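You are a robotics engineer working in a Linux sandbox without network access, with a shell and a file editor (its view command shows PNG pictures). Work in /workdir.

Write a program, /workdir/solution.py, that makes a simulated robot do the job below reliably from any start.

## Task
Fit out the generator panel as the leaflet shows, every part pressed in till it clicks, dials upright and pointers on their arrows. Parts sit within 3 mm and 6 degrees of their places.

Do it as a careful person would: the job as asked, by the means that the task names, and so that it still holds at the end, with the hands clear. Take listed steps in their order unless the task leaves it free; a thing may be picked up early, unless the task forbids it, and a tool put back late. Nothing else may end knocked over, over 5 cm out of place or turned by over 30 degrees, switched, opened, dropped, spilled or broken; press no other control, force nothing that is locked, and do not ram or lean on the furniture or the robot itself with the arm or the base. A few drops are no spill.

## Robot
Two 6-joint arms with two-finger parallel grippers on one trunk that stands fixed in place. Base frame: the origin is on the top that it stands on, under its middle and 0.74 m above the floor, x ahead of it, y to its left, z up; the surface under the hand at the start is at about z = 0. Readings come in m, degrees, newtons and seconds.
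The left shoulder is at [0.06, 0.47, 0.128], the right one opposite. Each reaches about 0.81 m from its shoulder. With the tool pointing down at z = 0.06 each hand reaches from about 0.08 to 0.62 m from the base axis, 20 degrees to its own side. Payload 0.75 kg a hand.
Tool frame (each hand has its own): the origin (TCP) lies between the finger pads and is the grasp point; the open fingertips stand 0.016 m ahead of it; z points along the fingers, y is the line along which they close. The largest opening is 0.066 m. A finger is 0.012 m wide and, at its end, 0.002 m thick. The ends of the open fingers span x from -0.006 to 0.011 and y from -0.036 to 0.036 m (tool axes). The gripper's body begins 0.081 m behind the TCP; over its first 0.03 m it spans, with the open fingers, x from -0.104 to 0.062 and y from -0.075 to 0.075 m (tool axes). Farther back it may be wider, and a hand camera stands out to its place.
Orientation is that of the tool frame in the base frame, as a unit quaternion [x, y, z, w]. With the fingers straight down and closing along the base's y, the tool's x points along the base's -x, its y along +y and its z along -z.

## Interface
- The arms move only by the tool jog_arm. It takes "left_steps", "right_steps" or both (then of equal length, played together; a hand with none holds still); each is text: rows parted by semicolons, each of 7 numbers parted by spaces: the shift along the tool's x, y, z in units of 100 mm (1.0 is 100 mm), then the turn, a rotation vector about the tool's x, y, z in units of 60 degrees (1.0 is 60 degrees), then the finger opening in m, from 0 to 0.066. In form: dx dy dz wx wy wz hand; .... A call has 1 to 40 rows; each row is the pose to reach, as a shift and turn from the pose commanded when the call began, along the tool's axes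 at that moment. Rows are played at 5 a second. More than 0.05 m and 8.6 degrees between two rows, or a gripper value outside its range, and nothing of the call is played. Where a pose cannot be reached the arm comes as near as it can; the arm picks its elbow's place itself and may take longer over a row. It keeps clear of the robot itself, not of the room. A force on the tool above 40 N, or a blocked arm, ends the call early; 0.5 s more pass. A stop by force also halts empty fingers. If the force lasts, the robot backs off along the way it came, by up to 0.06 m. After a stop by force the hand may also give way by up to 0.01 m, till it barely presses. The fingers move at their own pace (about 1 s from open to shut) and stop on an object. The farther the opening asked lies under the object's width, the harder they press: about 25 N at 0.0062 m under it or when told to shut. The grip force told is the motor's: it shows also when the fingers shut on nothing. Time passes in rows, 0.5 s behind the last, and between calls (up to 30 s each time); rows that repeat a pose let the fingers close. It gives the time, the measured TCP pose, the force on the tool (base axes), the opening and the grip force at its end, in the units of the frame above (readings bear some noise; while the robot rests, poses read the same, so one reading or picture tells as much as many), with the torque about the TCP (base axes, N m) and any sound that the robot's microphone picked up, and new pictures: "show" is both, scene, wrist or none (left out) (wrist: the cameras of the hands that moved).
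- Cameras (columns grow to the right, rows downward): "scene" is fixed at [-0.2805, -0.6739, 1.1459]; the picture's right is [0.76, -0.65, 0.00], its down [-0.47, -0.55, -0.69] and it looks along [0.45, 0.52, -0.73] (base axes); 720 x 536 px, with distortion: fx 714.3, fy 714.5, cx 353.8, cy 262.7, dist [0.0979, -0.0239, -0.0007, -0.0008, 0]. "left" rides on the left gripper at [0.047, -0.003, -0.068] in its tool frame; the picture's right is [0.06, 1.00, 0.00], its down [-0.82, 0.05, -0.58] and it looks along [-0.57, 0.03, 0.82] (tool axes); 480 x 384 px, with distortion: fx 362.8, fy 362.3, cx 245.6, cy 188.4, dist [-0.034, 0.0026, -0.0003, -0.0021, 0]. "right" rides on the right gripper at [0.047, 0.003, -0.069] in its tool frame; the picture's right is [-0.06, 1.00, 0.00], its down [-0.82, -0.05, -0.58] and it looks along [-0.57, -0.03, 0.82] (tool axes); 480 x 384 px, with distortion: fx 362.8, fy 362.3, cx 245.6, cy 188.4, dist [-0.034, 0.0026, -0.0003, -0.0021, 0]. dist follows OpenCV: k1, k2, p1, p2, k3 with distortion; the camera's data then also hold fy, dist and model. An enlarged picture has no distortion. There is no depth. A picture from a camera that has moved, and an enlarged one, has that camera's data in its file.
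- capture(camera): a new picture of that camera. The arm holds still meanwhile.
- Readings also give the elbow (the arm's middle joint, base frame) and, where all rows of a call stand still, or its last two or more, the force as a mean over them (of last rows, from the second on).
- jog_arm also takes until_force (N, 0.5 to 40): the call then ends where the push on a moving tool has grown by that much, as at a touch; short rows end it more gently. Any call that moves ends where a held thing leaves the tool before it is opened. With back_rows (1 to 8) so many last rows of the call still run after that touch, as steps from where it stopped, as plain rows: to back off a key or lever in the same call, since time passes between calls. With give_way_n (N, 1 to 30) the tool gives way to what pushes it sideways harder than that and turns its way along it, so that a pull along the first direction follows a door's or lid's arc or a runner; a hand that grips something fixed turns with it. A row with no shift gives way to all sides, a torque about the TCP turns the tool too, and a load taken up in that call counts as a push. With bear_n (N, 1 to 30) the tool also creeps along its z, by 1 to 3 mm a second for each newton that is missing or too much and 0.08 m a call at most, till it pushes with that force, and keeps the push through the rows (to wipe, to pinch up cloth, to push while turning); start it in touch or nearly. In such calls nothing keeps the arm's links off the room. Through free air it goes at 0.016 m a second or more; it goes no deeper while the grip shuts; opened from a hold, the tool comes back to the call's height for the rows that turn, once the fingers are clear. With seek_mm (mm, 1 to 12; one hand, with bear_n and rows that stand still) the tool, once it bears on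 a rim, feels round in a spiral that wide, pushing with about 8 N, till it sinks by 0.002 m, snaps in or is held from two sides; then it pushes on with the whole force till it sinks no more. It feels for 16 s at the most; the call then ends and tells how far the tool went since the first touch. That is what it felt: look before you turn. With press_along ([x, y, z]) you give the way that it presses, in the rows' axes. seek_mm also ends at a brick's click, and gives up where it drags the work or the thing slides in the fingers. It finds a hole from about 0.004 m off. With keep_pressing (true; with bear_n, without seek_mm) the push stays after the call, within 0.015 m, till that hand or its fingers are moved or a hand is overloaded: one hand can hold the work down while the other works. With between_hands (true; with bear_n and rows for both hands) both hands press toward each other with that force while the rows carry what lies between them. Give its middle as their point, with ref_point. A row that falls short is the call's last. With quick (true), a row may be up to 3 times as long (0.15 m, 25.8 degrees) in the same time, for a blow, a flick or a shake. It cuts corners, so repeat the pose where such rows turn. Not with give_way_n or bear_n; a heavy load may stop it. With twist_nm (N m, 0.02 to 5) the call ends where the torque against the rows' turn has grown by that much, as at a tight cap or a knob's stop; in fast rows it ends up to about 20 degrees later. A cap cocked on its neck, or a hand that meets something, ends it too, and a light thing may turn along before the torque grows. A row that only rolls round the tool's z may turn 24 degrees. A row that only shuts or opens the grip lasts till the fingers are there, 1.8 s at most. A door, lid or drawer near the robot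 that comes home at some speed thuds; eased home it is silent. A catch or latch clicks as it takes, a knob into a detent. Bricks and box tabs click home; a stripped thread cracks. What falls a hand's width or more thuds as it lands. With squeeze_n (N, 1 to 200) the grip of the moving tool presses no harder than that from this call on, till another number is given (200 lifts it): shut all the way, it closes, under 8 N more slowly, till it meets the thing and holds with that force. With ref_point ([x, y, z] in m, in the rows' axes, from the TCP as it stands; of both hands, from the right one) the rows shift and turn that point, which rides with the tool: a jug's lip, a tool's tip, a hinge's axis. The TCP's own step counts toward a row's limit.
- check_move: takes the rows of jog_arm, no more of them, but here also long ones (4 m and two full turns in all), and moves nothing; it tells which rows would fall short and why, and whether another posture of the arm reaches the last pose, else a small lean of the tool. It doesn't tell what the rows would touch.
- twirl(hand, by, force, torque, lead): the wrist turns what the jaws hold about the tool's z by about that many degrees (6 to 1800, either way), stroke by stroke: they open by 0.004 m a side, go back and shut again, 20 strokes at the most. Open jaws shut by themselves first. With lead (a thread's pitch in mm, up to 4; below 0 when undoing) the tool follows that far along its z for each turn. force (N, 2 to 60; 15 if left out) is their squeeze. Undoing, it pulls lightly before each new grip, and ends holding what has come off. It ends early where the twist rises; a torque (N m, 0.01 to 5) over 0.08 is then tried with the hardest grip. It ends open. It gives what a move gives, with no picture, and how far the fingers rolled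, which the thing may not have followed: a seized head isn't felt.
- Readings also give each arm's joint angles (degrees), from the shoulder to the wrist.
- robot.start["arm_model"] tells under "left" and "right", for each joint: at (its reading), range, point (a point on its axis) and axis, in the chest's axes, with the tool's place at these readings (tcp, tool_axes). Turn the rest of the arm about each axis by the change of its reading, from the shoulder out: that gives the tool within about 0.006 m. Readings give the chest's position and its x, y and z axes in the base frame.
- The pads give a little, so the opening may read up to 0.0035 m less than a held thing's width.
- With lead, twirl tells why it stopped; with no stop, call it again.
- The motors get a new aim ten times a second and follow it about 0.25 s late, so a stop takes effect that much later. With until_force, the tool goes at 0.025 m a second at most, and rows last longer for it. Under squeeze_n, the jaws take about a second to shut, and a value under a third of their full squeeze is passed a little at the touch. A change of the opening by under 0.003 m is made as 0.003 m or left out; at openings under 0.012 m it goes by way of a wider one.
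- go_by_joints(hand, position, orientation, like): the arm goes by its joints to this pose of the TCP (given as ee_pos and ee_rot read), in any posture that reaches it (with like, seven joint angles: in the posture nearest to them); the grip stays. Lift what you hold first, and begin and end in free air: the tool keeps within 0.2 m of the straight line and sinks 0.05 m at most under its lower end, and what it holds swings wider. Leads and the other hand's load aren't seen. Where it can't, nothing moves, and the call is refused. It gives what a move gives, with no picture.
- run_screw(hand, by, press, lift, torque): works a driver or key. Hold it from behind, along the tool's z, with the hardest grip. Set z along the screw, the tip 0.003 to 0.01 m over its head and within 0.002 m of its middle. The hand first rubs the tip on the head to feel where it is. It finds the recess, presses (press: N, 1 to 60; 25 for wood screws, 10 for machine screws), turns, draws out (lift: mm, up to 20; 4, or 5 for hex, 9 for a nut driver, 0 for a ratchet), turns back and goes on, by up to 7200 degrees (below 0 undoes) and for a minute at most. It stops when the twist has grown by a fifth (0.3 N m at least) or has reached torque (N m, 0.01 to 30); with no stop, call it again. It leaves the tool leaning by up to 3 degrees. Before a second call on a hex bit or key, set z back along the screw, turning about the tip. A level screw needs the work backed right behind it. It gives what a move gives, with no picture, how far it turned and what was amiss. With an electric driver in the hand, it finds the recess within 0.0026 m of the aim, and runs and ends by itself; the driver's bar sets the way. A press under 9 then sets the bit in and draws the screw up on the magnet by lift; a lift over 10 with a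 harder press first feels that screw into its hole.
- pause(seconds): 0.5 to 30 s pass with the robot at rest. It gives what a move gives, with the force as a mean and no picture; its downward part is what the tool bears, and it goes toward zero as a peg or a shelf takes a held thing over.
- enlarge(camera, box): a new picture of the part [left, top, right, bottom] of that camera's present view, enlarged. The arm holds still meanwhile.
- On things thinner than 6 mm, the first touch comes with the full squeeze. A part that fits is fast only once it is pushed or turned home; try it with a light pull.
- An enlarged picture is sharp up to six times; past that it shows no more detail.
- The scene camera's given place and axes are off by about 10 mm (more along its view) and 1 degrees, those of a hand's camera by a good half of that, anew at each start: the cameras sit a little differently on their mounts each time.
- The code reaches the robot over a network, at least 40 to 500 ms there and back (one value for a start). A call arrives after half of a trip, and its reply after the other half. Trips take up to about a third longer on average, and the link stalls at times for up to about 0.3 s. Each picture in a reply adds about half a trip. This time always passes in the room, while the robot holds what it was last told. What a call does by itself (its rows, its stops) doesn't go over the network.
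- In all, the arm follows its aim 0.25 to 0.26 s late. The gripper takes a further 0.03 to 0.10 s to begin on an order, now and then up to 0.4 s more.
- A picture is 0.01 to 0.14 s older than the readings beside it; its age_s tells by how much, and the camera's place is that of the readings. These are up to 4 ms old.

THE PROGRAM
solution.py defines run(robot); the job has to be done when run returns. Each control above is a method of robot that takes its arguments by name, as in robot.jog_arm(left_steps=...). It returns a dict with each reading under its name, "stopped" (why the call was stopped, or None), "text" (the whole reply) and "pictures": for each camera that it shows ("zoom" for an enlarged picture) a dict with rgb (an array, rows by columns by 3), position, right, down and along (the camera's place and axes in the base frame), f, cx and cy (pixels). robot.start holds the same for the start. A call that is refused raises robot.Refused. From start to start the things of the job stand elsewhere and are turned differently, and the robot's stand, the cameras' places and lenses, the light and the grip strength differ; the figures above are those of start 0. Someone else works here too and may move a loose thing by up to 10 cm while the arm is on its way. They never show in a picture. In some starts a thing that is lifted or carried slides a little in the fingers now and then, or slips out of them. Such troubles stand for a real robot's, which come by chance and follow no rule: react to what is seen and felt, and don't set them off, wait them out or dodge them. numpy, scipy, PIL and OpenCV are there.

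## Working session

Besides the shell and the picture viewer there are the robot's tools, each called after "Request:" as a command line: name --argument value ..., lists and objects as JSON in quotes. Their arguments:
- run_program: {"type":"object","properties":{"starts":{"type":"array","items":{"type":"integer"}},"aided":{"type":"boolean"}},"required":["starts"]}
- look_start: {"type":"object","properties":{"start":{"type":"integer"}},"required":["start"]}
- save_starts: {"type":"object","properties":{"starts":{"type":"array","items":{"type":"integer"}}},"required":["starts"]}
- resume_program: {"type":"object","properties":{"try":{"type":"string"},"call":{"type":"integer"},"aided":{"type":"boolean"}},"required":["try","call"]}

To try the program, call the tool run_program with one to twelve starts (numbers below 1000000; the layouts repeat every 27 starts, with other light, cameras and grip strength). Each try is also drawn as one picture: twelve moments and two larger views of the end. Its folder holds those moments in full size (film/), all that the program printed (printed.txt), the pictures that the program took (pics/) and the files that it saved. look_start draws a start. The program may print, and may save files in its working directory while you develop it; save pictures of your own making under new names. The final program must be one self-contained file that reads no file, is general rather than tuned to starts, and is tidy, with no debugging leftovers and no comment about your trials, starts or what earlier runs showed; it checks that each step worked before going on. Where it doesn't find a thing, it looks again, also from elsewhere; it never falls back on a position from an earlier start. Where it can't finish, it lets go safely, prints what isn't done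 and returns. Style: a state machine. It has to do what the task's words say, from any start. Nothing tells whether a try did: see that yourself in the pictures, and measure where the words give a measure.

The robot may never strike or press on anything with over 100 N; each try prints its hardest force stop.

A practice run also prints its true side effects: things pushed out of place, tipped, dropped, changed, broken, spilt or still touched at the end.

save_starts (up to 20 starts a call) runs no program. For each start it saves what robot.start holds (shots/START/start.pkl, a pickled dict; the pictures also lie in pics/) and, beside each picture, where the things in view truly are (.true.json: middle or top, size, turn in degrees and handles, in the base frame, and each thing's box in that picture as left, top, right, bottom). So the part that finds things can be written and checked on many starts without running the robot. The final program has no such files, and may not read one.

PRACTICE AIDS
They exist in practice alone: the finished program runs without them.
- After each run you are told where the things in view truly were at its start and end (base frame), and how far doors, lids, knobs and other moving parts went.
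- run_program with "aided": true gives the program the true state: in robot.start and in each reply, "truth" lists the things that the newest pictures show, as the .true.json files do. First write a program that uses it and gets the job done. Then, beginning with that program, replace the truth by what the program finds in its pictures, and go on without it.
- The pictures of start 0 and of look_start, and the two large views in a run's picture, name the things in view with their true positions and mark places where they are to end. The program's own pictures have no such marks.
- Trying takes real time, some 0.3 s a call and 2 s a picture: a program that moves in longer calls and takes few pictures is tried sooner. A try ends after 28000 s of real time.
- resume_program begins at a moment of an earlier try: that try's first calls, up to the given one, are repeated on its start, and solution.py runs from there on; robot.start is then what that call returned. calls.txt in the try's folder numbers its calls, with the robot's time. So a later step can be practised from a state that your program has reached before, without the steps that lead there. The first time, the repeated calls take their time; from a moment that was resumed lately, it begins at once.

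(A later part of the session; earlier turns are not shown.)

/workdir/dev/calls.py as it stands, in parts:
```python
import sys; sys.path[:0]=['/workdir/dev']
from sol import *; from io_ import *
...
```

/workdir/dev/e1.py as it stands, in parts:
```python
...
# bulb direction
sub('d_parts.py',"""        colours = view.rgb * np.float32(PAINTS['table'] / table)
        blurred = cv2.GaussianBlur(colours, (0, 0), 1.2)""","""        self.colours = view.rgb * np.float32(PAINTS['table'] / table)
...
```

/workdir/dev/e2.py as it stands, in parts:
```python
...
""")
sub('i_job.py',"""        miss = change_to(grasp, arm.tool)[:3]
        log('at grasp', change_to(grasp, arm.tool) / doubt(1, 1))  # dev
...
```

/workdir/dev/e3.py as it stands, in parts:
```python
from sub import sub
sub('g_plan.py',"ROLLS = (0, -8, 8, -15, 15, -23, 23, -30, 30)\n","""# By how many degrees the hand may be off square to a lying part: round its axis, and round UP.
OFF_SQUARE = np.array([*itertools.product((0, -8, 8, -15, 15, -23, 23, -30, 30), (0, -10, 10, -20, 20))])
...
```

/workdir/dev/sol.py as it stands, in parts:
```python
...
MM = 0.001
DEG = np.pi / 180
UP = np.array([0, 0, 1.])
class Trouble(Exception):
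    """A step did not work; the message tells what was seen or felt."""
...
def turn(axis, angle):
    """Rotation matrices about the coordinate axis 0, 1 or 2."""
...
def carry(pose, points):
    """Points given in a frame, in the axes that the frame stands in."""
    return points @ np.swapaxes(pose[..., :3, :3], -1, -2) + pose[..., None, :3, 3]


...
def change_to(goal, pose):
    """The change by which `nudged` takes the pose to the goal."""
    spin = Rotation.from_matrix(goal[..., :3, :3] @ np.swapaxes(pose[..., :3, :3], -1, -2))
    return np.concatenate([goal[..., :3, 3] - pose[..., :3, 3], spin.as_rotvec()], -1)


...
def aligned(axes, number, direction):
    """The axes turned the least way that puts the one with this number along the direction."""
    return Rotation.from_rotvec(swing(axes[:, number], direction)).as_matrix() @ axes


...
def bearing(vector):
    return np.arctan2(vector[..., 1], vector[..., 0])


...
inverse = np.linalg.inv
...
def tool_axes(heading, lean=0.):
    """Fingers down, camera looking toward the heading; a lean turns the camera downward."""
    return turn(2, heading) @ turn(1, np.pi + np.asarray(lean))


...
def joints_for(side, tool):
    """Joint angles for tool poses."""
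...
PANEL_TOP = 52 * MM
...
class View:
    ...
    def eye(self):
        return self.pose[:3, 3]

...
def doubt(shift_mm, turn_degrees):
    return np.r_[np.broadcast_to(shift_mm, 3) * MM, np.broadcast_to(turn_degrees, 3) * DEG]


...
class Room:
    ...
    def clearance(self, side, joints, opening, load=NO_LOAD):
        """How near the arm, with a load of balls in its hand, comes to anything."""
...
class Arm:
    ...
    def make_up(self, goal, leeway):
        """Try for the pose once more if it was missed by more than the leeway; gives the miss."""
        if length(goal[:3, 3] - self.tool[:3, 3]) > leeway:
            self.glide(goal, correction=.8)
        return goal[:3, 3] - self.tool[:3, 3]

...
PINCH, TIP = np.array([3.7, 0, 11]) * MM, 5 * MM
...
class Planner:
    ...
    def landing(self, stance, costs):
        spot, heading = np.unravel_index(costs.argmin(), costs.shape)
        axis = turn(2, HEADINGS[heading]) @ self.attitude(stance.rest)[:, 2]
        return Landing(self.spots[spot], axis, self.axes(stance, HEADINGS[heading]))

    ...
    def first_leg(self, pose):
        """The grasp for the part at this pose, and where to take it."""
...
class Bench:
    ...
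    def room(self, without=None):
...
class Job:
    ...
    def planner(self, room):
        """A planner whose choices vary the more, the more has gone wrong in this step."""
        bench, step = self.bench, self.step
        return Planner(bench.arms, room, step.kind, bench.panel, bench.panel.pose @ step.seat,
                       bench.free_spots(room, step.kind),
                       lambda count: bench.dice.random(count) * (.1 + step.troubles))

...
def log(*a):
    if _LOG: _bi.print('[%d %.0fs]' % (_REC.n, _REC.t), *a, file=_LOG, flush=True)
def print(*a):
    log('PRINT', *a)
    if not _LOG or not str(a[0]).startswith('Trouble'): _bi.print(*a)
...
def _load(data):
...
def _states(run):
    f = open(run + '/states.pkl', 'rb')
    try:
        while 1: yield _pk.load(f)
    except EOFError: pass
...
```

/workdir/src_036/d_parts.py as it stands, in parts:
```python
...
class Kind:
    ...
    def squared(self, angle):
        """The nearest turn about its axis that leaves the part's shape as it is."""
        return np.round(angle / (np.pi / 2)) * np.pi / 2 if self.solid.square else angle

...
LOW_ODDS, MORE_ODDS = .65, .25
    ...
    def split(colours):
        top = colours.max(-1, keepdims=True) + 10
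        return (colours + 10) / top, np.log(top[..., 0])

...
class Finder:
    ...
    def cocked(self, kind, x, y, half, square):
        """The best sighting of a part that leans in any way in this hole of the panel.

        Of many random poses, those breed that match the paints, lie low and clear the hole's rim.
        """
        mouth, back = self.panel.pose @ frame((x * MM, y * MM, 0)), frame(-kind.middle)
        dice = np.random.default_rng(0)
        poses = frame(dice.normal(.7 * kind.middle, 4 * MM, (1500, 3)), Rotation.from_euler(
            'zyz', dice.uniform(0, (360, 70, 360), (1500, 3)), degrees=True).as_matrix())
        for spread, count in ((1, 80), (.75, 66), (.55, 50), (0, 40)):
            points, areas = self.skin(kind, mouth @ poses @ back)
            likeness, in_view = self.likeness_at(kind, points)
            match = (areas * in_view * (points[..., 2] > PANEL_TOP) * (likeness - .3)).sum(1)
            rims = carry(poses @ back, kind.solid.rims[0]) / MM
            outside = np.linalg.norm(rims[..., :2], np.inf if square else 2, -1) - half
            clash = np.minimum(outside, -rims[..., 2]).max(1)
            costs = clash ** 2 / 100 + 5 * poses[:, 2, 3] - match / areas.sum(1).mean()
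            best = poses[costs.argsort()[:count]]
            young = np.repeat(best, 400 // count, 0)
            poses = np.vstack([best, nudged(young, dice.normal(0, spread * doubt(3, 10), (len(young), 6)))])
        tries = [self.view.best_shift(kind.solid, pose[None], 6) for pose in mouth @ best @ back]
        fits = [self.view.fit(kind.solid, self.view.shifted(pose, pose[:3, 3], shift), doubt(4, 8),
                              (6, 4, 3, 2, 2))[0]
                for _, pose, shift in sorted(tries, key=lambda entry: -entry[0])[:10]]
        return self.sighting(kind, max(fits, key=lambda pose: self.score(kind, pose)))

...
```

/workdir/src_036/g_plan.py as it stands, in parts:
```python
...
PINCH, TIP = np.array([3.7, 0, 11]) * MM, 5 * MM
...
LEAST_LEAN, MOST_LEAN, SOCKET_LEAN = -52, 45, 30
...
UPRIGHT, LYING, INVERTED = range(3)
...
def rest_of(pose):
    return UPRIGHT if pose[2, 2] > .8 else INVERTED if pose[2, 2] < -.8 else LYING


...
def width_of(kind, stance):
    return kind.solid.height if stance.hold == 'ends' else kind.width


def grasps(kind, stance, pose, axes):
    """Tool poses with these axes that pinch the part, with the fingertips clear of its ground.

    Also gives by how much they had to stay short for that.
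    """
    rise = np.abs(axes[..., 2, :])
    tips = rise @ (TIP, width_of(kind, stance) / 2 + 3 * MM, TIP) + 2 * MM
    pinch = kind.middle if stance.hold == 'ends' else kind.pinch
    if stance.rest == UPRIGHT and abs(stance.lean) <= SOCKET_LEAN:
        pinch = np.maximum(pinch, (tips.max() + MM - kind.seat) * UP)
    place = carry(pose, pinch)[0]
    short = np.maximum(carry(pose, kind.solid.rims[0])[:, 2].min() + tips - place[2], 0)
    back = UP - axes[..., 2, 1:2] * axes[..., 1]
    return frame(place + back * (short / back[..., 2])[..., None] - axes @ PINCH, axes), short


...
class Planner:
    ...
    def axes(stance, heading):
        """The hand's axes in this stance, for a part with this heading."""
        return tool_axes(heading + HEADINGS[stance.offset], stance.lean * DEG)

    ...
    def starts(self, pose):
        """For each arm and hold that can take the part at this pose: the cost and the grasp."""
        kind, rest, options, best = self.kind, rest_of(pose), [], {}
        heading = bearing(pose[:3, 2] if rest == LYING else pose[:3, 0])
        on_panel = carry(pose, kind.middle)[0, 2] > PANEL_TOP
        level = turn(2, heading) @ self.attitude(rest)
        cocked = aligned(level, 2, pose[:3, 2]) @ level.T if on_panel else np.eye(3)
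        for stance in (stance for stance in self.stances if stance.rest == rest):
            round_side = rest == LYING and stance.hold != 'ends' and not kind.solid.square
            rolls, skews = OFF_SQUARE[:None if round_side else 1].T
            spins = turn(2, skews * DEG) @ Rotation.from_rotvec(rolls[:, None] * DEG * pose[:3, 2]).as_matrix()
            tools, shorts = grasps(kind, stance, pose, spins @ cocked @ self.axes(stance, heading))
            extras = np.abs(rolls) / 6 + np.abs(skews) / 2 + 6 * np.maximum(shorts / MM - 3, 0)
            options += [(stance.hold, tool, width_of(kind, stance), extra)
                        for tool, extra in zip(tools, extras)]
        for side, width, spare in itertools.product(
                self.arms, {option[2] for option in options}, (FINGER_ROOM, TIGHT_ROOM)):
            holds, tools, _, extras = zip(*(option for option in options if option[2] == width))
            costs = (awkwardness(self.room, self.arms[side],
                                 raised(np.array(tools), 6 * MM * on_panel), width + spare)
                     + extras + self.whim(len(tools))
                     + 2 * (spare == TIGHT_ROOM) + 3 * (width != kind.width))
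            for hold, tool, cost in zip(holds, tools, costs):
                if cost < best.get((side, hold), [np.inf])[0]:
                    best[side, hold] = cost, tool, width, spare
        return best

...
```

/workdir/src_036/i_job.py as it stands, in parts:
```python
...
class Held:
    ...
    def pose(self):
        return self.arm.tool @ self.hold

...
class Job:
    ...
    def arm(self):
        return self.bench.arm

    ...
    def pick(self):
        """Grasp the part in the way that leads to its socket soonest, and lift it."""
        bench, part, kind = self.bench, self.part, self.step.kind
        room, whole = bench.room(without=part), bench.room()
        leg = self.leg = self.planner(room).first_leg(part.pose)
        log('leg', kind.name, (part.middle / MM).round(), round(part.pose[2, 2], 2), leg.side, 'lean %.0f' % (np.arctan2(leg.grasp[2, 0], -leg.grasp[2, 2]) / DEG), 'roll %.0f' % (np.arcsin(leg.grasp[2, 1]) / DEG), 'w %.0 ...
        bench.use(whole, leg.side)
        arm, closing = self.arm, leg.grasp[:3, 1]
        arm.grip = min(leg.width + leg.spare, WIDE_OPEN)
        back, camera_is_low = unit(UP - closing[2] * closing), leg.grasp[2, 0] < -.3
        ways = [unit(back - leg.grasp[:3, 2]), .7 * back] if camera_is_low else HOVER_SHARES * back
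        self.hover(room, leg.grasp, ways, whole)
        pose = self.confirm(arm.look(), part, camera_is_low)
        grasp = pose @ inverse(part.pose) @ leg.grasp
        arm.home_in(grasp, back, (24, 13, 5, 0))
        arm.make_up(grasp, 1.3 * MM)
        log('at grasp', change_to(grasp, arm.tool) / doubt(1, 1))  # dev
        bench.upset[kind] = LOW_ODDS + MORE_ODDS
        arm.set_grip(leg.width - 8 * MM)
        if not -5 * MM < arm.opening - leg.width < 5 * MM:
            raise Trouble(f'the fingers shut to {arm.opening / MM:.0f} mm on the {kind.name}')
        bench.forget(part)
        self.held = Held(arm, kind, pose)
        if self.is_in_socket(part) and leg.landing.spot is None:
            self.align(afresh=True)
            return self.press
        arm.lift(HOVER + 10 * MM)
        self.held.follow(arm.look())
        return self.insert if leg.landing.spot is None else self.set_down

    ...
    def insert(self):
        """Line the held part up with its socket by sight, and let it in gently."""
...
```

View /workdir/v/m.jpg

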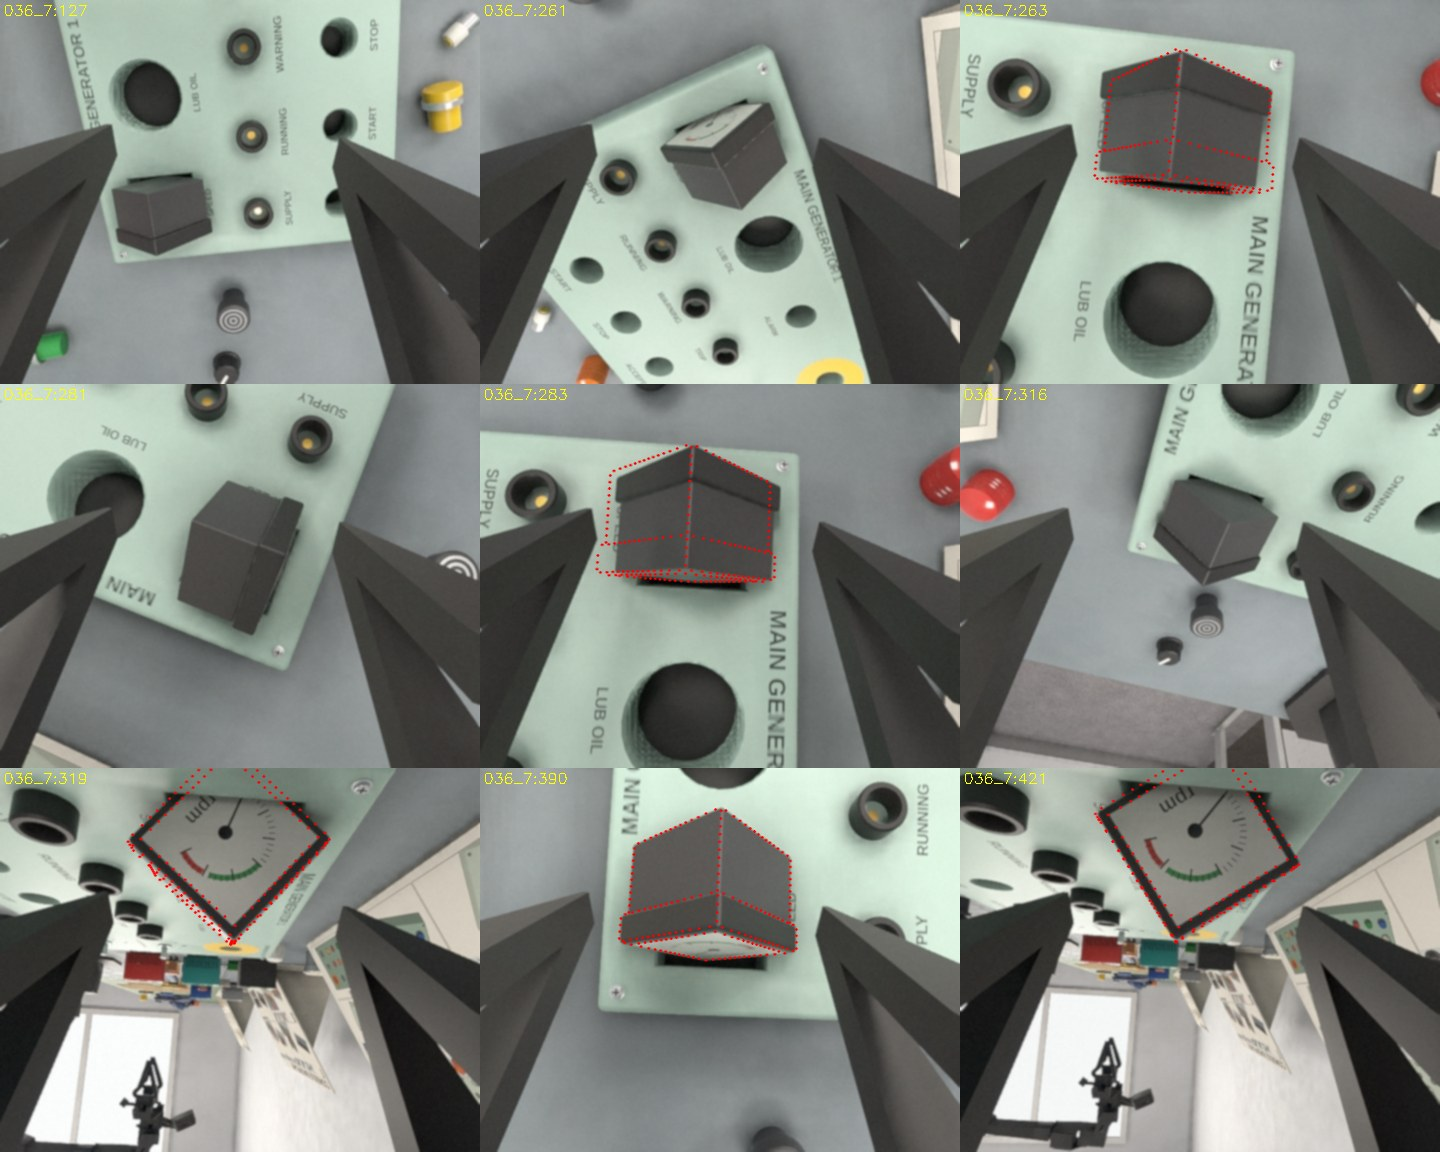

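```bash
cd /workdir && cat runs/03[1-6]_start*/log.txt | grep -A1 "at grasp" | python3 -c "
import sys,re
L=[l for l in sys.stdin]
import numpy as np
ok=[];bad=[]
for i,l in enumerate(L):
    if 'at grasp' in l:
        v=np.array(re.findall(r'-?\d+\.\d*',l.split('at grasp')[1]),float)
        (ok if i+1<len(L) and ' grip ' in L[i+1] else bad).append(v[:3])
ok=np.array(ok);print(len(ok),np.sort(ok[:,2])[:12],np.sort(np.hypot(ok[:,0],ok[:,1]))[-8:]);print(np.sort(np.array(bad)[:,2]))"
cat > /tmp/e.py <<'EOF'
import sys; sys.path.insert(0,'/workdir/dev'); from sub import sub
sub('g_plan.py',"UPRIGHT if pose[2, 2] > .8 else INVERTED if pose[2, 2] < -.8 else LYING","UPRIGHT if pose[2, 2] > .55 else INVERTED if pose[2, 2] < -.55 else LYING")
sub('g_plan.py',"""    rise = np.abs(axes[..., 2, :])
    tips = rise @ (TIP, width_of(kind, stance) / 2 + 3 * MM, TIP) + 2 * MM
    pinch = kind.middle if stance.hold == 'ends' else kind.pinch
    if stance.rest == UPRIGHT and abs(stance.lean) <= SOCKET_LEAN:
        pinch = np.maximum(pinch, (tips.max() + MM - kind.seat) * UP)
    place = carry(pose, pinch)[0]
    short = np.maximum(carry(pose, kind.solid.rims[0])[:, 2].min() + tips - place[2], 0)
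""","""    def tips(hand):
        \"\"\"How far below the pinch the fingertips need room.\"\"\"
        return np.abs(hand[..., 2, :]) @ (TIP, width_of(kind, stance) / 2 + 3 * MM, TIP) + 2 * MM

    pinch = kind.middle if stance.hold == 'ends' else kind.pinch
    if stance.rest == UPRIGHT and abs(stance.lean) <= SOCKET_LEAN:
        pinch = np.maximum(pinch, (tips(tool_axes(0., stance.lean * DEG)) + MM - kind.seat) * UP)
    place = carry(pose, pinch)[0]
    ground = max(carry(pose, kind.solid.rims[0])[:, 2].min(), PANEL_TOP * (place[2] > PANEL_TOP))
    short = np.maximum(ground + tips(axes) - place[2], 0)
""")
sub('g_plan.py',"""        cocked = aligned(level, 2, pose[:3, 2]) @ level.T if on_panel else np.eye(3)
""","""        leaning = aligned(level, 2, pose[:3, 2])
        spin = bearing(pose[:3, 0] @ leaning)
        cocked = leaning @ turn(2, spin - kind.squared(spin)) @ level.T if on_panel else np.eye(3)
""")
sub('i_job.py',"""        arm.make_up(grasp, 1.3 * MM)
        log('at grasp', change_to(grasp, arm.tool) / doubt(1, 1))  # dev
        bench.upset[kind] = LOW_ODDS + MORE_ODDS
""","""        bench.upset[kind] = LOW_ODDS + MORE_ODDS
        miss = arm.make_up(grasp, 1.3 * MM)
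        log('at grasp', change_to(grasp, arm.tool) / doubt(1, 1))  # dev
        if miss @ back < -5 * MM:
            raise Trouble(f'the fingers did not get round the {kind.name}')
""")
sub('d_parts.py',"(360, 70, 360), (1500, 3)","(360, 100, 360), (2000, 3)")
sub('d_parts.py',"4 * MM, (1500, 3)","4 * MM, (2000, 3)")
EOF
python3 /tmp/e.py
```

```text
801 [-4.94 -4.37 -3.44 -3.39 -3.17 -2.11 -2.04 -1.93 -1.7  -1.54 -1.31 -1.23] [2.3669812  2.36913486 2.4419869  2.77893865 2.81186771 2.82235717
 2.92027396 2.97410491]
[-10.66 -10.22 -10.13  -8.76  -8.7   -8.49  -8.44  -8.3   -8.05  -7.97
  -7.72  -7.72  -7.69  -7.65  -7.6   -7.59  -7.46  -7.39  -7.32  -7.31
  -6.87  -6.84  -6.55  -6.41  -5.49  -4.89  -3.42  -2.42  -2.16  -1.72
  -1.54  -1.54  -1.53  -1.48  -1.47  -1.43  -1.39  -1.35  -1.21  -1.19
  -1.12  -1.06  -0.97  -0.91  -0.89  -0.86  -0.86  -0.83  -0.81  -0.8
  -0.77  -0.74  -0.71  -0.65  -0.63  -0.53  -0.48  -0.45  -0.44  -0.41
  -0.37  -0.3   -0.25  -0.23  -0.14  -0.13  -0.07  -0.04   0.08   0.13
   0.17   0.17   0.18   0.19   0.27   0.29   0.34   0.35   0.39   0.43
   0.46   0.48   0.53   0.53   0.55   0.56   0.58   0.65   0.66   0.72
   0.73   0.77   0.83   0.86   0.92   0.96   1.03   1.03   1.07   1.15
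   1.28   1.32   1.37   1.42   1.48   1.48   1.53   1.53   1.59   1.6
   1.61   1.78   1.84   1.94   2.35   2.69   3.05   3.05   3.17   3.25
   3.43   3.82   6.15]
```

```bash
cd /workdir && sed -i 's/if miss @ back < -5 \* MM:/if miss @ back < -5.5 * MM:/' src/i_job.py && python3 dev/build.py "dict(until=1400,steps=3,setup='_drops2(job)')" && cat dev/t_fp.py && cat > dev/t_leg.py <<'EOF'
# t_leg.py run:n ... -> what the planner does at recorded pick states
import sys; sys.path.insert(0,'/workdir/dev')
from sol import *; import sol
np.set_printoptions(suppress=True,precision=2)
for a in sys.argv[1:]:
    r,ns=a.split(':'); run='/workdir/runs/%s_start%s'%tuple(r.split('_'))
    for n,name,data in sol._states(run):
        if name=='pick' and str(n) in ns.split(','):
            job=sol._load(data); room=job.bench.room(without=job.part)
            try:
                leg=job.planner(room).first_leg(job.part.pose); rel=inverse(job.part.pose)@leg.grasp
                print(r,n,job.part.kind.name,'rise %.2f'%job.part.pose[2,2],leg.side,'w',leg.width,leg.spare,'closing',rel[:3,1],'z',rel[:3,2],'pinch',carry(rel,PINCH)[0]/MM,'tool z',leg.grasp[:3,2],'gap %.1f'%(room.clearance(leg.side,joints_for(leg.side,leg.grasp),min(.066,leg.width+leg.spare))/MM),leg.landing.spot)
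            except Trouble as t: print(r,n,t)
EOF
python3 dev/t_leg.py 036_14:127,140,183 036_23:123,137 036_7:316,337,388,401,529,541 036_11:127,146,189 036_22:121,136 036_10:126,212,284 036_3:207
```

```text
2432 lines
from kept import *; import time
for r,n0,n1 in (('034_start0',404,640),('034_start5',277,510),('034_start10',227,340)):
    R=Run('/workdir/runs/'+r); cnt=0; out=collections.defaultdict(list); t0=time.time()
    for n in sorted(R.V):
        if not n0<=n<=n1: continue
        v=R.view(n); b=R.job(n).bench
        if not v.sees(v.project(b.panel.pose[:3,3])): continue
        cnt+=1
        if cnt>7: break
        for kind in (METER,GAUGE,BUZZER,MUSHROOM,BULB,KIT[-2][0],KIT[-1][0]):
            for s in Finder(v,v.table,b.panel,kind).find([kind]):
                if s.middle[2]>.05 and b.is_credible(s): out[kind.name].append('%d:%.2f(%.0f,%.0f)r%.1f'%(n,s.score,*(carry(inverse(b.panel.pose),s.middle)[0,:2]/MM),s.pose[2,2]))
    print(r,cnt,dict(out),'%.0fs'%(time.time()-t0))
036_14 127 speed meter rise 0.74 left w 0.0476 0.016 closing [-0.  1. -0.] z [-0.17  0.   -0.98] pinch [ 0.   -0.   36.79] tool z [ 0.35 -0.48 -0.81] gap 6.7 None
036_14 140 speed meter rise 0.74 left w 0.0476 0.016 closing [0. 1. 0.] z [-0.26  0.   -0.97] pinch [ 0.    0.   37.12] tool z [ 0.51 -0.19 -0.84] gap 5.0 None
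036_14 183 speed meter rise 0.69 left w 0.0476 0.016 closing [ 0.  1. -0.] z [ 0.17  0.   -0.98] pinch [ 0.    0.   36.79] tool z [ 0.65 -0.13 -0.74] gap 3.1 None
036_23 123 speed meter rise 0.79 left w 0.0476 0.016 closing [ 0.  1. -0.] z [-0.17 -0.   -0.98] pinch [-0.   -0.   36.79] tool z [ 0.42 -0.3  -0.86] gap 6.9 None
036_23 137 speed meter rise 0.76 left w 0.0476 0.016 closing [ 0.  1. -0.] z [ 0.  0. -1.] pinch [ 0. -0. 36.] tool z [ 0.41 -0.5  -0.76] gap 3.5 None
036_7 316 speed meter rise 0.09 left w 0.039299999999999995 0.016 closing [ 0.    0.07 -1.  ] z [ 0.59 -0.81 -0.06] pinch [ 0.   -0.   19.65] tool z [ 0.06  0.04 -1.  ] gap 1.6 [0.41 0.42 0.  ]
036_7 337 speed meter rise 0.09 left w 0.039299999999999995 0.016 closing [ 0.07 -0.    1.  ] z [ 0.95  0.31 -0.07] pinch [-0.87 -0.79 19.71] tool z [ 0.41  0.05 -0.91] gap 1.7 [0.44 0.39 0.  ]
036_7 388 speed meter rise 0.10 left w 0.039299999999999995 0.016 closing [0.07 0.   1.  ] z [ 0.89 -0.45 -0.06] pinch [-0.5   0.45 19.69] tool z [-0.26  0.02 -0.97] gap 1.6 [0.41 0.39 0.  ]
036_7 401 speed meter rise 0.10 left w 0.039299999999999995 0.016 closing [ 0.07 -0.    1.  ] z [ 0.99 -0.16 -0.07] pinch [-1.28  1.14 19.74] tool z [-0.54 -0.02 -0.84] gap 1.7 [0.44 0.39 0.  ]
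036_7 529 oil gauge rise 0.81 left w 0.052000000000000005 0.016 closing [0.7  0.71 0.  ] z [-0.06  0.06 -1.  ] pinch [-0.   -0.   36.42] tool z [ 0.54  0.34 -0.77] gap 2.5 None
036_7 541 oil gauge rise 0.81 left w 0.052000000000000005 0.016 closing [ 0.7   0.71 -0.  ] z [ 0.  0. -1.] pinch [ 0.  0. 36.] tool z [ 0.53  0.26 -0.81] gap 2.2 None
036_11 127 speed meter rise 0.82 left w 0.0476 0.016 closing [0. 1. 0.] z [-0.71  0.   -0.71] pinch [ 0.   0.  35.5] tool z [ 0.18 -0.03 -0.98] gap 13.6 [0.44 0.27 0.  ]
036_11 146 speed meter rise 0.83 right w 0.0476 0.016 closing [1. 0. 0.] z [ 0.   -0.5  -0.87] pinch [ 0.   -0.01 39.89] tool z [-0.42  0.57 -0.71] gap -1.3 None
036_11 189 speed meter rise 0.82 left w 0.0476 0.016 closing [ 0. -1. -0.] z [-0.71 -0.   -0.71] pinch [-0.  -0.  35.5] tool z [ 0.18 -0.03 -0.98] gap 12.7 [0.44 0.3  0.  ]
036_22 121 speed meter rise 0.69 left w 0.0476 0.016 closing [ 1.  0. -0.] z [-0.   -0.17 -0.98] pinch [-0.   -0.   36.79] tool z [-0.63 -0.07 -0.78] gap 7.4 None
036_22 136 speed meter rise 0.55 left w 0.0476 0.016 closing [ 1.  0. -0.] z [-0.   -0.71 -0.71] pinch [-0.  -0.  35.5] tool z [-0.28 -0.17 -0.94] gap 13.8 [0.38 0.36 0.  ]
036_10 126 speed meter rise 0.77 left w 0.0476 0.016 closing [ 1. -0. -0.] z [ 0.    0.09 -1.  ] pinch [ 0.    0.   36.42] tool z [-0.53 -0.24 -0.81] gap 12.7 None
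036_10 212 oil gauge rise 0.84 left w 0.052000000000000005 0.016 closing [0.43 0.9  0.  ] z [ 0. -0. -1.] pinch [-0. -0. 36.] tool z [-0.2  -0.5  -0.84] gap 15.8 None
036_10 284 buzzer rise 0.62 left w 0.03 0.016 closing [-0.16  0.99  0.  ] z [-0.09 -0.01 -1.  ] pinch [-0.    0.   28.42] tool z [-0.57 -0.44 -0.69] gap 4.3 None
036_3 207 oil gauge rise 0.74 left w 0.052000000000000005 0.016 closing [0.6 0.8 0. ] z [ 0. -0. -1.] pinch [-0.  0. 36.] tool z [ 0.61  0.28 -0.74] gap 13.5 None
```

```bash
cd /workdir/dev && sed -i 's/b.panel,kind).find/b.panel,{kind:.9}).find/' t_fp.py && timeout 550 python3 t_fp.py 2>&1 | cut -c1-900
```

```text
034_start0 8 {} 68s
034_start5 8 {} 63s
034_start10 5 {} 46s
```

Request:
run_program --starts '[7,14,23,11,22,1,5,13,18]'

```text
start 7: the program ran to its end; ended at 682 s after 385 calls; force stops 0; side effects: none; picture: runs/037_start7/film.png
truly, at the start (base frame, m): generator panel middle [0.324, 0.148, 0.033], turned -85.0 degrees; square speed meter middle [0.089, 0.333, 0.02], turned 112.0 degrees; round oil gauge middle [0.565, -0.193, 0.02], turned 22.0 degrees; alarm buzzer middle [0.328, 0.383, 0.017], turned -79.0 degrees; red mushroom button middle [0.093, -0.11, 0.024], turned 149.0 degrees; panel bulb middle [0.177, 0.39, 0.007], turned -20.0 degrees; panel bulb middle [0.153, 0.151, 0.007], turned -135.0 degrees; panel bulb middle [0.581, 0.424, 0.007], turned 96.0 degrees; panel bulb middle [0.419, -0.128, 0.007], turned 148.0 degrees; white lamp lens middle [0.479, -0.157, 0.014], turned -36.0 degrees; green lamp lens middle [0.081, 0.169, 0.014], turned -163.0 degrees; orange lamp lens middle [0.167, 0.071, 0.014], turned 17.0 degrees; red lamp lens middle [0.516, 0.339, 0.014],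 turned -77.0 degrees; blue push button middle [0.179, -0.058, 0.013], turned 31.0 degrees; green push button middle [0.505, 0.422, 0.013], turned -175.0 degrees; red push button middle [0.236, -0.152, 0.013], turned -118.0 degrees
truly, at the end (base frame, m): generator panel middle [0.324, 0.148, 0.033], turned -85.0 degrees; square speed meter middle [0.375, 0.27, 0.044], turned -85.0 degrees; round oil gauge middle [0.381, 0.195, 0.044], turned -86.0 degrees; alarm buzzer middle [0.386, 0.123, 0.049], turned -11.0 degrees; red mushroom button middle [0.093, -0.11, 0.024], turned 149.0 degrees; panel bulb middle [0.177, 0.39, 0.007], turned -20.0 degrees; panel bulb middle [0.153, 0.151, 0.007], turned -135.0 degrees; panel bulb middle [0.581, 0.424, 0.007], turned 96.0 degrees; panel bulb middle [0.419, -0.128, 0.007], turned 148.0 degrees; white lamp lens middle [0.479, -0.157, 0.014], turned -36.0 degrees; green lamp lens middle [0.081, 0.169, 0.014], turned -163.0 degrees; orange lamp lens middle [0.167, 0.071, 0.014], turned 17.0 degrees; red lamp lens middle [0.516, 0.339, 0.014], turned -77.0 degrees; blue push button middle [0.179, -0.058, 0.013], turned 31.0 degrees; green push button middle [0.505, 0.422, 0.013], turned -175.0 degrees; red push button middle [0.236, -0.152, 0.013], turned -118.0 degrees

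start 14: the program ran to its end; ended at 578 s after 336 calls; force stops 0; side effects: none; picture: runs/037_start14/film.png
truly, at the start (base frame, m): generator panel middle [0.32, 0.11, 0.033], turned -90.0 degrees; square speed meter middle [0.436, 0.347, 0.02], turned 133.0 degrees; round oil gauge middle [0.28, -0.212, 0.02], turned 165.0 degrees; alarm buzzer middle [0.293, 0.351, 0.017], turned -171.0 degrees; red mushroom button middle [0.42, -0.145, 0.024], turned 39.0 degrees; panel bulb middle [0.47, 0.27, 0.007], turned 105.0 degrees; panel bulb middle [0.186, 0.027, 0.007], turned -163.0 degrees; panel bulb middle [0.257, 0.399, 0.007], turned -40.0 degrees; panel bulb middle [0.549, -0.185, 0.007], turned 16.0 degrees; white lamp lens middle [0.61, -0.179, 0.014], turned -173.0 degrees; green lamp lens middle [0.458, 0.489, 0.014], turned -60.0 degrees; orange lamp lens middle [0.27, -0.139, 0.014], turned -90.0 degrees; red lamp lens middle [0.516, 0.397, 0.014], turned 158.0 degrees; blue push button middle [0.148, -0.136, 0.013], turned 17.0 degrees; green push button middle [0.111, 0.115, 0.013], turned -85.0 degrees; red push button middle [0.495, -0.171, 0.013], turned -154.0 degrees
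truly, at the end (base frame, m): generator panel middle [0.32, 0.11, 0.033], turned -90.0 degrees; square speed meter middle [0.38, 0.228, 0.044], turned -90.0 degrees; round oil gauge middle [0.38, 0.152, 0.044], turned -90.0 degrees; alarm buzzer middle [0.38, 0.08, 0.049], turned -40.0 degrees; red mushroom button middle [0.42, -0.145, 0.024], turned 39.0 degrees; panel bulb middle [0.47, 0.27, 0.007], turned 105.0 degrees; panel bulb middle [0.186, 0.027, 0.007], turned -163.0 degrees; panel bulb middle [0.549, -0.185, 0.007], turned 16.0 degrees; white lamp lens middle [0.61, -0.179, 0.014], turned -173.0 degrees; green lamp lens middle [0.458, 0.489, 0.014], turned -60.0 degrees; orange lamp lens middle [0.27, -0.139, 0.014], turned -90.0 degrees; red lamp lens middle [0.516, 0.397, 0.014], turned 158.0 degrees; blue push button middle [0.148, -0.136, 0.013], turned 17.0 degrees; green push button middle [0.111, 0.115, 0.013], turned -85.0 degrees; red push button middle [0.495, -0.171, 0.013], turned -154.0 degrees; yellow push button middle [0.164, 0.175, 0.013], turned -91.0 degrees

start 23: the program ran to its end; ended at 1413 s after 614 calls; force stops 0; side effects: gp gauge on the floor; picture: runs/037_start23/film.png
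truly, at the start (base frame, m): generator panel middle [0.32, 0.11, 0.033], turned -90.0 degrees; square speed meter middle [0.287, 0.457, 0.02], turned -77.0 degrees; round oil gauge middle [0.557, -0.234, 0.02], turned 175.0 degrees; alarm buzzer middle [0.49, 0.429, 0.017], turned -174.0 degrees; red mushroom button middle [0.275, -0.108, 0.024], turned 135.0 degrees; panel bulb middle [0.055, 0.297, 0.007], turned 68.0 degrees; panel bulb middle [0.172, -0.121, 0.007], turned 35.0 degrees; panel bulb middle [0.474, 0.14, 0.007], turned -91.0 degrees; panel bulb middle [0.226, -0.181, 0.007], turned 145.0 degrees; white lamp lens middle [0.16, -0.048, 0.014], turned 154.0 degrees; green lamp lens middle [0.33, 0.382, 0.014], turned -53.0 degrees; orange lamp lens middle [0.356, -0.14, 0.014], turned 42.0 degrees; red lamp lens middle [0.533, 0.481, 0.014], turned 32.0 degrees; blue push button middle [0.127, 0.04, 0.013], turned -77.0 degrees; green push button middle [0.104, 0.151, 0.013], turned -115.0 degrees; red push button middle [0.444, -0.173, 0.013], turned 118.0 degrees
truly, at the end (base frame, m): generator panel middle [0.32, 0.11, 0.033], turned -90.0 degrees; square speed meter middle [0.38, 0.228, 0.044], turned -90.0 degrees; round oil gauge middle [-0.271, 0.362, -0.72], turned 146.0 degrees; alarm buzzer middle [0.49, 0.429, 0.017], turned -174.0 degrees; red mushroom button middle [0.275, -0.108, 0.024], turned 135.0 degrees; panel bulb middle [0.055, 0.297, 0.007], turned 68.0 degrees; panel bulb middle [0.172, -0.121, 0.007], turned 35.0 degrees; panel bulb middle [0.474, 0.14, 0.007], turned -91.0 degrees; panel bulb middle [0.226, -0.181, 0.007], turned 145.0 degrees; white lamp lens middle [0.16, -0.048, 0.014], turned 154.0 degrees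; orange lamp lens middle [0.356, -0.14, 0.014], turned 42.0 degrees; red lamp lens middle [0.533, 0.481, 0.014], turned 32.0 degrees; blue push button middle [0.127, 0.04, 0.013], turned -77.0 degrees; green push button middle [0.104, 0.151, 0.013], turned -115.0 degrees; red push button middle [0.444, -0.173, 0.013], turned 118.0 degrees; yellow push button middle [0.258, 0.339, 0.013], turned 68.0 degrees

start 11: the program ran to its end; ended at 819 s after 420 calls; force stops 0; side effects: none; picture: runs/037_start11/film.png
truly, at the start (base frame, m): generator panel middle [0.296, 0.078, 0.033], turned 172.0 degrees; square speed meter middle [0.579, 0.425, 0.02], turned 130.0 degrees; round oil gauge middle [0.512, -0.198, 0.02], turned -22.0 degrees; alarm buzzer middle [0.402, 0.432, 0.017], turned -114.0 degrees; red mushroom button middle [0.273, -0.151, 0.024], turned -109.0 degrees; panel bulb middle [0.518, 0.42, 0.007], turned -68.0 degrees; panel bulb middle [0.167, -0.17, 0.007], turned -142.0 degrees; panel bulb middle [0.063, 0.247, 0.007], turned -156.0 degrees; panel bulb middle [0.514, -0.13, 0.007], turned 30.0 degrees; white lamp lens middle [0.368, -0.093, 0.014], turned -39.0 degrees; green lamp lens middle [0.34, 0.243, 0.014], turned -150.0 degrees; orange lamp lens middle [0.446, -0.138, 0.014], turned 87.0 degrees; red lamp lens middle [0.255, 0.474, 0.014], turned 108.0 degrees; blue push button middle [0.136, -0.119, 0.013], turned -164.0 degrees; green push button middle [0.344, 0.338, 0.013], turned 142.0 degrees; red push button middle [0.196, -0.087, 0.013], turned 94.0 degrees
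truly, at the end (base frame, m): generator panel middle [0.296, 0.078, 0.033], turned 172.0 degrees; square speed meter middle [0.404, 0.003, 0.044], turned 172.0 degrees; alarm buzzer middle [0.258, 0.023, 0.049], turned -171.0 degrees; red mushroom button middle [0.273, -0.151, 0.024], turned -109.0 degrees; panel bulb middle [0.518, 0.42, 0.007], turned -68.0 degrees; panel bulb middle [0.167, -0.17, 0.007], turned -142.0 degrees; panel bulb middle [0.063, 0.247, 0.007], turned -156.0 degrees; panel bulb middle [0.514, -0.13, 0.007], turned 30.0 degrees; white lamp lens middle [0.371, -0.095, 0.014], turned -37.0 degrees; orange lamp lens middle [0.446, -0.138, 0.014], turned 87.0 degrees; red lamp lens middle [0.255, 0.474, 0.014], turned 108.0 degrees; blue push button middle [0.136, -0.119, 0.013], turned -164.0 degrees; green push button middle [0.344, 0.338, 0.013], turned 142.0 degrees; red push button middle [0.196, -0.087, 0.013], turned 94.0 degrees; yellow push button middle [0.464, 0.437, 0.013], turned -28.0 degrees; black pointer knob middle [0.477, 0.36, 0.009], turned 73.0 degrees

start 22: the program ran to its end; ended at 638 s after 372 calls; force stops 0; side effects: none; picture: runs/037_start22/film.png
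truly, at the start (base frame, m): generator panel middle [0.288, 0.142, 0.033], turned -90.0 degrees; square speed meter middle [0.452, 0.369, 0.02], turned -34.0 degrees; round oil gauge middle [0.577, -0.223, 0.02], turned -150.0 degrees; alarm buzzer middle [0.276, 0.342, 0.017], turned 74.0 degrees; red mushroom button middle [0.461, -0.055, 0.024], turned 44.0 degrees; panel bulb middle [0.321, 0.389, 0.007], turned 97.0 degrees; panel bulb middle [0.383, -0.117, 0.007], turned -179.0 degrees; panel bulb middle [0.47, 0.439, 0.007], turned 67.0 degrees; panel bulb middle [0.46, -0.15, 0.007], turned 110.0 degrees; white lamp lens middle [0.174, -0.143, 0.014], turned -173.0 degrees; green lamp lens middle [0.429, 0.15, 0.014], turned -36.0 degrees; orange lamp lens middle [0.295, -0.212, 0.014], turned 165.0 degrees; red lamp lens middle [0.517, 0.481, 0.014], turned 62.0 degrees; blue push button middle [0.279, -0.101, 0.013], turned 172.0 degrees; green push button middle [0.436, 0.293, 0.013], turned 104.0 degrees; red push button middle [0.06, -0.069, 0.013], turned 25.0 degrees
truly, at the end (base frame, m): generator panel middle [0.288, 0.142, 0.033], turned -90.0 degrees; square speed meter middle [0.348, 0.26, 0.044], turned -90.0 degrees; alarm buzzer middle [0.348, 0.112, 0.049], turned -90.0 degrees; red mushroom button middle [0.461, -0.055, 0.024], turned 44.0 degrees; panel bulb middle [0.321, 0.389, 0.007], turned 97.0 degrees; panel bulb middle [0.383, -0.117, 0.007], turned -179.0 degrees; panel bulb middle [0.47, 0.439, 0.007], turned 67.0 degrees; panel bulb middle [0.46, -0.15, 0.007], turned 110.0 degrees; white lamp lens middle [0.174, -0.143, 0.014], turned -173.0 degrees; green lamp lens middle [0.429, 0.15, 0.014], turned -36.0 degrees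; orange lamp lens middle [0.295, -0.212, 0.014], turned 165.0 degrees; red lamp lens middle [0.517, 0.481, 0.014], turned 62.0 degrees; blue push button middle [0.279, -0.101, 0.013], turned 172.0 degrees; green push button middle [0.436, 0.293, 0.013], turned 104.0 degrees; red push button middle [0.06, -0.069, 0.013], turned 25.0 degrees; yellow push button middle [0.409, 0.439, 0.013], turned -73.0 degrees

start 1: the program ran to its end; ended at 702 s after 390 calls; force stops 0; side effects: none; picture: runs/037_start1/film.png
truly, at the start (base frame, m): generator panel middle [0.299, 0.109, 0.033], turned 1.0 degrees; square speed meter middle [0.331, 0.478, 0.02], turned 51.0 degrees; round oil gauge middle [0.335, -0.133, 0.02], turned -54.0 degrees; alarm buzzer middle [0.089, 0.33, 0.017], turned 116.0 degrees; red mushroom button middle [0.315, -0.051, 0.024], turned 55.0 degrees; panel bulb middle [0.468, 0.268, 0.007], turned 141.0 degrees; panel bulb middle [0.45, -0.059, 0.007], turned -79.0 degrees; panel bulb middle [0.323, 0.324, 0.007], turned 133.0 degrees; panel bulb middle [0.33, -0.227, 0.007], turned -157.0 degrees; green lamp lens middle [0.218, 0.298, 0.014], turned 117.0 degrees; orange lamp lens middle [0.22, -0.2, 0.014], turned -67.0 degrees; red lamp lens middle [0.585, 0.381, 0.014], turned 171.0 degrees; blue push button middle [0.226, -0.057, 0.013], turned 95.0 degrees; green push button middle [0.178, 0.391, 0.013], turned 151.0 degrees; red push button middle [0.133, -0.096, 0.013], turned 71.0 degrees; yellow push button middle [0.41, 0.335, 0.013], turned 134.0 degrees
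truly, at the end (base frame, m): generator panel middle [0.299, 0.109, 0.033], turned 1.0 degrees; square speed meter middle [0.18, 0.168, 0.044], turned 1.0 degrees; round oil gauge middle [0.256, 0.168, 0.044], turned 0.0 degrees; alarm buzzer middle [0.328, 0.169, 0.049], turned -12.0 degrees; red mushroom button middle [0.315, -0.051, 0.024], turned 55.0 degrees; panel bulb middle [0.468, 0.268, 0.007], turned 141.0 degrees; panel bulb middle [0.45, -0.059, 0.007], turned -79.0 degrees; panel bulb middle [0.323, 0.324, 0.007], turned 133.0 degrees; panel bulb middle [0.33, -0.227, 0.007], turned -157.0 degrees; white lamp lens middle [0.422, -0.192, 0.014], turned -162.0 degrees; green lamp lens middle [0.218, 0.298, 0.014], turned 117.0 degrees; orange lamp lens middle [0.22, -0.2, 0.014], turned -67.0 degrees; red lamp lens middle [0.585, 0.381, 0.014], turned 171.0 degrees; blue push button middle [0.226, -0.057, 0.013], turned 95.0 degrees; red push button middle [0.133, -0.096, 0.013], turned 71.0 degrees; yellow push button middle [0.41, 0.335, 0.013], turned 134.0 degrees

start 5: the program ran to its end; ended at 672 s after 399 calls; force stops 0; side effects: none; picture: runs/037_start5/film.png
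truly, at the start (base frame, m): generator panel middle [0.32, 0.11, 0.033], turned -90.0 degrees; square speed meter middle [0.446, 0.42, 0.02], turned -96.0 degrees; round oil gauge middle [0.433, -0.205, 0.02], turned 19.0 degrees; alarm buzzer middle [0.251, 0.347, 0.017], turned 142.0 degrees; red mushroom button middle [0.326, -0.146, 0.024], turned -158.0 degrees; panel bulb middle [0.176, 0.276, 0.007], turned -148.0 degrees; panel bulb middle [0.321, -0.088, 0.007], turned 130.0 degrees; panel bulb middle [0.469, 0.229, 0.007], turned -119.0 degrees; panel bulb middle [0.262, -0.134, 0.007], turned 55.0 degrees; white lamp lens middle [0.525, -0.158, 0.014], turned -146.0 degrees; green lamp lens middle [0.223, 0.443, 0.014], turned -110.0 degrees; orange lamp lens middle [0.621, -0.18, 0.014], turned -168.0 degrees; red lamp lens middle [0.387, 0.335, 0.014], turned -14.0 degrees; blue push button middle [0.453, -0.101, 0.013], turned -12.0 degrees; green push button middle [0.119, 0.133, 0.013], turned -65.0 degrees; red push button middle [0.238, -0.18, 0.013], turned 178.0 degrees
truly, at the end (base frame, m): generator panel middle [0.32, 0.11, 0.033], turned -90.0 degrees; square speed meter middle [0.38, 0.228, 0.044], turned -90.0 degrees; round oil gauge middle [0.38, 0.152, 0.044], turned -90.0 degrees; alarm buzzer middle [0.38, 0.08, 0.049], turned -117.0 degrees; red mushroom button middle [0.326, -0.146, 0.024], turned -158.0 degrees; panel bulb middle [0.176, 0.276, 0.007], turned -148.0 degrees; panel bulb middle [0.321, -0.088, 0.007], turned 130.0 degrees; panel bulb middle [0.469, 0.229, 0.007], turned -119.0 degrees; panel bulb middle [0.262, -0.134, 0.007], turned 55.0 degrees; green lamp lens middle [0.223, 0.443, 0.014], turned -110.0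 degrees; red lamp lens middle [0.387, 0.335, 0.014], turned -14.0 degrees; green push button middle [0.14, -0.05, 0.013], turned 159.0 degrees; red push button middle [0.238, -0.18, 0.013], turned 178.0 degrees; yellow push button middle [0.15, 0.053, 0.013], turned -104.0 degrees; black pointer knob middle [0.517, 0.362, 0.009], turned -72.0 degrees; grey pointer knob middle [0.162, -0.068, 0.009], turned -123.0 degrees

start 13: the program ran to its end; ended at 616 s after 302 calls; force stops 0; side effects: none; picture: runs/037_start13/film.png
truly, at the start (base frame, m): generator panel middle [0.32, 0.21, 0.033], turned -90.0 degrees; square speed meter middle [0.631, 0.57, 0.02], turned 67.0 degrees; round oil gauge middle [0.221, -0.11, 0.02], turned -156.0 degrees; alarm buzzer middle [0.35, 0.436, 0.017], turned 124.0 degrees; red mushroom button middle [0.048, 0.093, 0.024], turned -4.0 degrees; panel bulb middle [0.108, 0.228, 0.007], turned 75.0 degrees; panel bulb middle [0.159, 0.064, 0.007], turned 141.0 degrees; panel bulb middle [0.536, 0.518, 0.007], turned 29.0 degrees; panel bulb middle [0.614, -0.116, 0.007], turned 153.0 degrees; white lamp lens middle [0.171, 0.139, 0.014], turned 0.0 degrees; green lamp lens middle [0.319, 0.561, 0.014], turned 89.0 degrees; orange lamp lens middle [0.385, -0.123, 0.014], turned 105.0 degrees; red lamp lens middle [0.437, 0.481, 0.014], turned 72.0 degrees; blue push button middle [0.328, -0.027, 0.013], turned -11.0 degrees; green push button middle [0.295, 0.5, 0.013], turned -23.0 degrees; red push button middle [0.475, 0.078, 0.013], turned -39.0 degrees
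truly, at the end (base frame, m): generator panel middle [0.32, 0.21, 0.033], turned -90.0 degrees; square speed meter middle [0.38, 0.328, 0.044], turned -90.0 degrees; round oil gauge middle [0.38, 0.252, 0.044], turned -90.0 degrees; alarm buzzer middle [0.38, 0.18, 0.049], turned -93.0 degrees; red mushroom button middle [0.048, 0.093, 0.024], turned -4.0 degrees; panel bulb middle [0.108, 0.228, 0.007], turned 75.0 degrees; panel bulb middle [0.159, 0.064, 0.007], turned 141.0 degrees; panel bulb middle [0.536, 0.518, 0.007], turned 29.0 degrees; panel bulb middle [0.614, -0.116, 0.007], turned 153.0 degrees; white lamp lens middle [0.171, 0.139, 0.014], turned 0.0 degrees; green lamp lens middle [0.319, 0.561, 0.014], turned 89.0 degrees; orange lamp lens middle [0.385, -0.123, 0.014], turned 105.0 degrees; red lamp lens middle [0.437, 0.481, 0.014], turned 72.0 degrees; blue push button middle [0.328, -0.027, 0.013], turned -11.0 degrees; green push button middle [0.295, 0.5, 0.013], turned -23.0 degrees; red push button middle [0.475, 0.078, 0.013], turned -39.0 degrees

start 18: the program ran to its end; ended at 679 s after 338 calls; force stops 0; side effects: none; picture: runs/037_start18/film.png
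truly, at the start (base frame, m): generator panel middle [0.313, 0.122, 0.033], turned -88.0 degrees; square speed meter middle [0.421, 0.373, 0.02], turned -172.0 degrees; round oil gauge middle [0.573, -0.163, 0.02], turned -107.0 degrees; alarm buzzer middle [0.352, 0.488, 0.017], turned 162.0 degrees; red mushroom button middle [0.316, -0.197, 0.024], turned -126.0 degrees; panel bulb middle [0.498, 0.312, 0.007], turned -97.0 degrees; panel bulb middle [0.471, 0.109, 0.007], turned 20.0 degrees; panel bulb middle [0.429, 0.444, 0.007], turned -98.0 degrees; panel bulb middle [0.265, -0.072, 0.007], turned -61.0 degrees; white lamp lens middle [0.159, 0.023, 0.014], turned 31.0 degrees; green lamp lens middle [0.145, 0.23, 0.014], turned -136.0 degrees; orange lamp lens middle [0.127, -0.067, 0.014], turned -114.0 degrees; red lamp lens middle [0.149, 0.149, 0.014], turned -87.0 degrees; blue push button middle [0.317, -0.096, 0.013], turned -79.0 degrees; green push button middle [0.509, 0.412, 0.013], turned 153.0 degrees; red push button middle [0.447, -0.111, 0.013], turned 125.0 degrees
truly, at the end (base frame, m): generator panel middle [0.313, 0.122, 0.033], turned -88.0 degrees; square speed meter middle [0.369, 0.242, 0.043], turned -88.0 degrees; round oil gauge middle [0.372, 0.166, 0.044], turned -89.0 degrees; alarm buzzer middle [0.374, 0.094, 0.049], turned -97.0 degrees; red mushroom button middle [0.316, -0.197, 0.024], turned -126.0 degrees; panel bulb middle [0.498, 0.312, 0.007], turned -97.0 degrees; panel bulb middle [0.429, 0.444, 0.007], turned -98.0 degrees; panel bulb middle [0.265, -0.072, 0.007], turned -61.0 degrees; white lamp lens middle [0.159, 0.023, 0.014], turned 31.0 degrees; green lamp lens middle [0.145, 0.23, 0.014], turned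 -136.0 degrees; orange lamp lens middle [0.127, -0.067, 0.014], turned -114.0 degrees; red lamp lens middle [0.149, 0.149, 0.014], turned -87.0 degrees; blue push button middle [0.317, -0.096, 0.013], turned -79.0 degrees; green push button middle [0.509, 0.412, 0.013], turned 153.0 degrees; red push button middle [0.447, -0.111, 0.013], turned 125.0 degrees; yellow push button middle [0.183, 0.396, 0.013], turned -145.0 degrees
```

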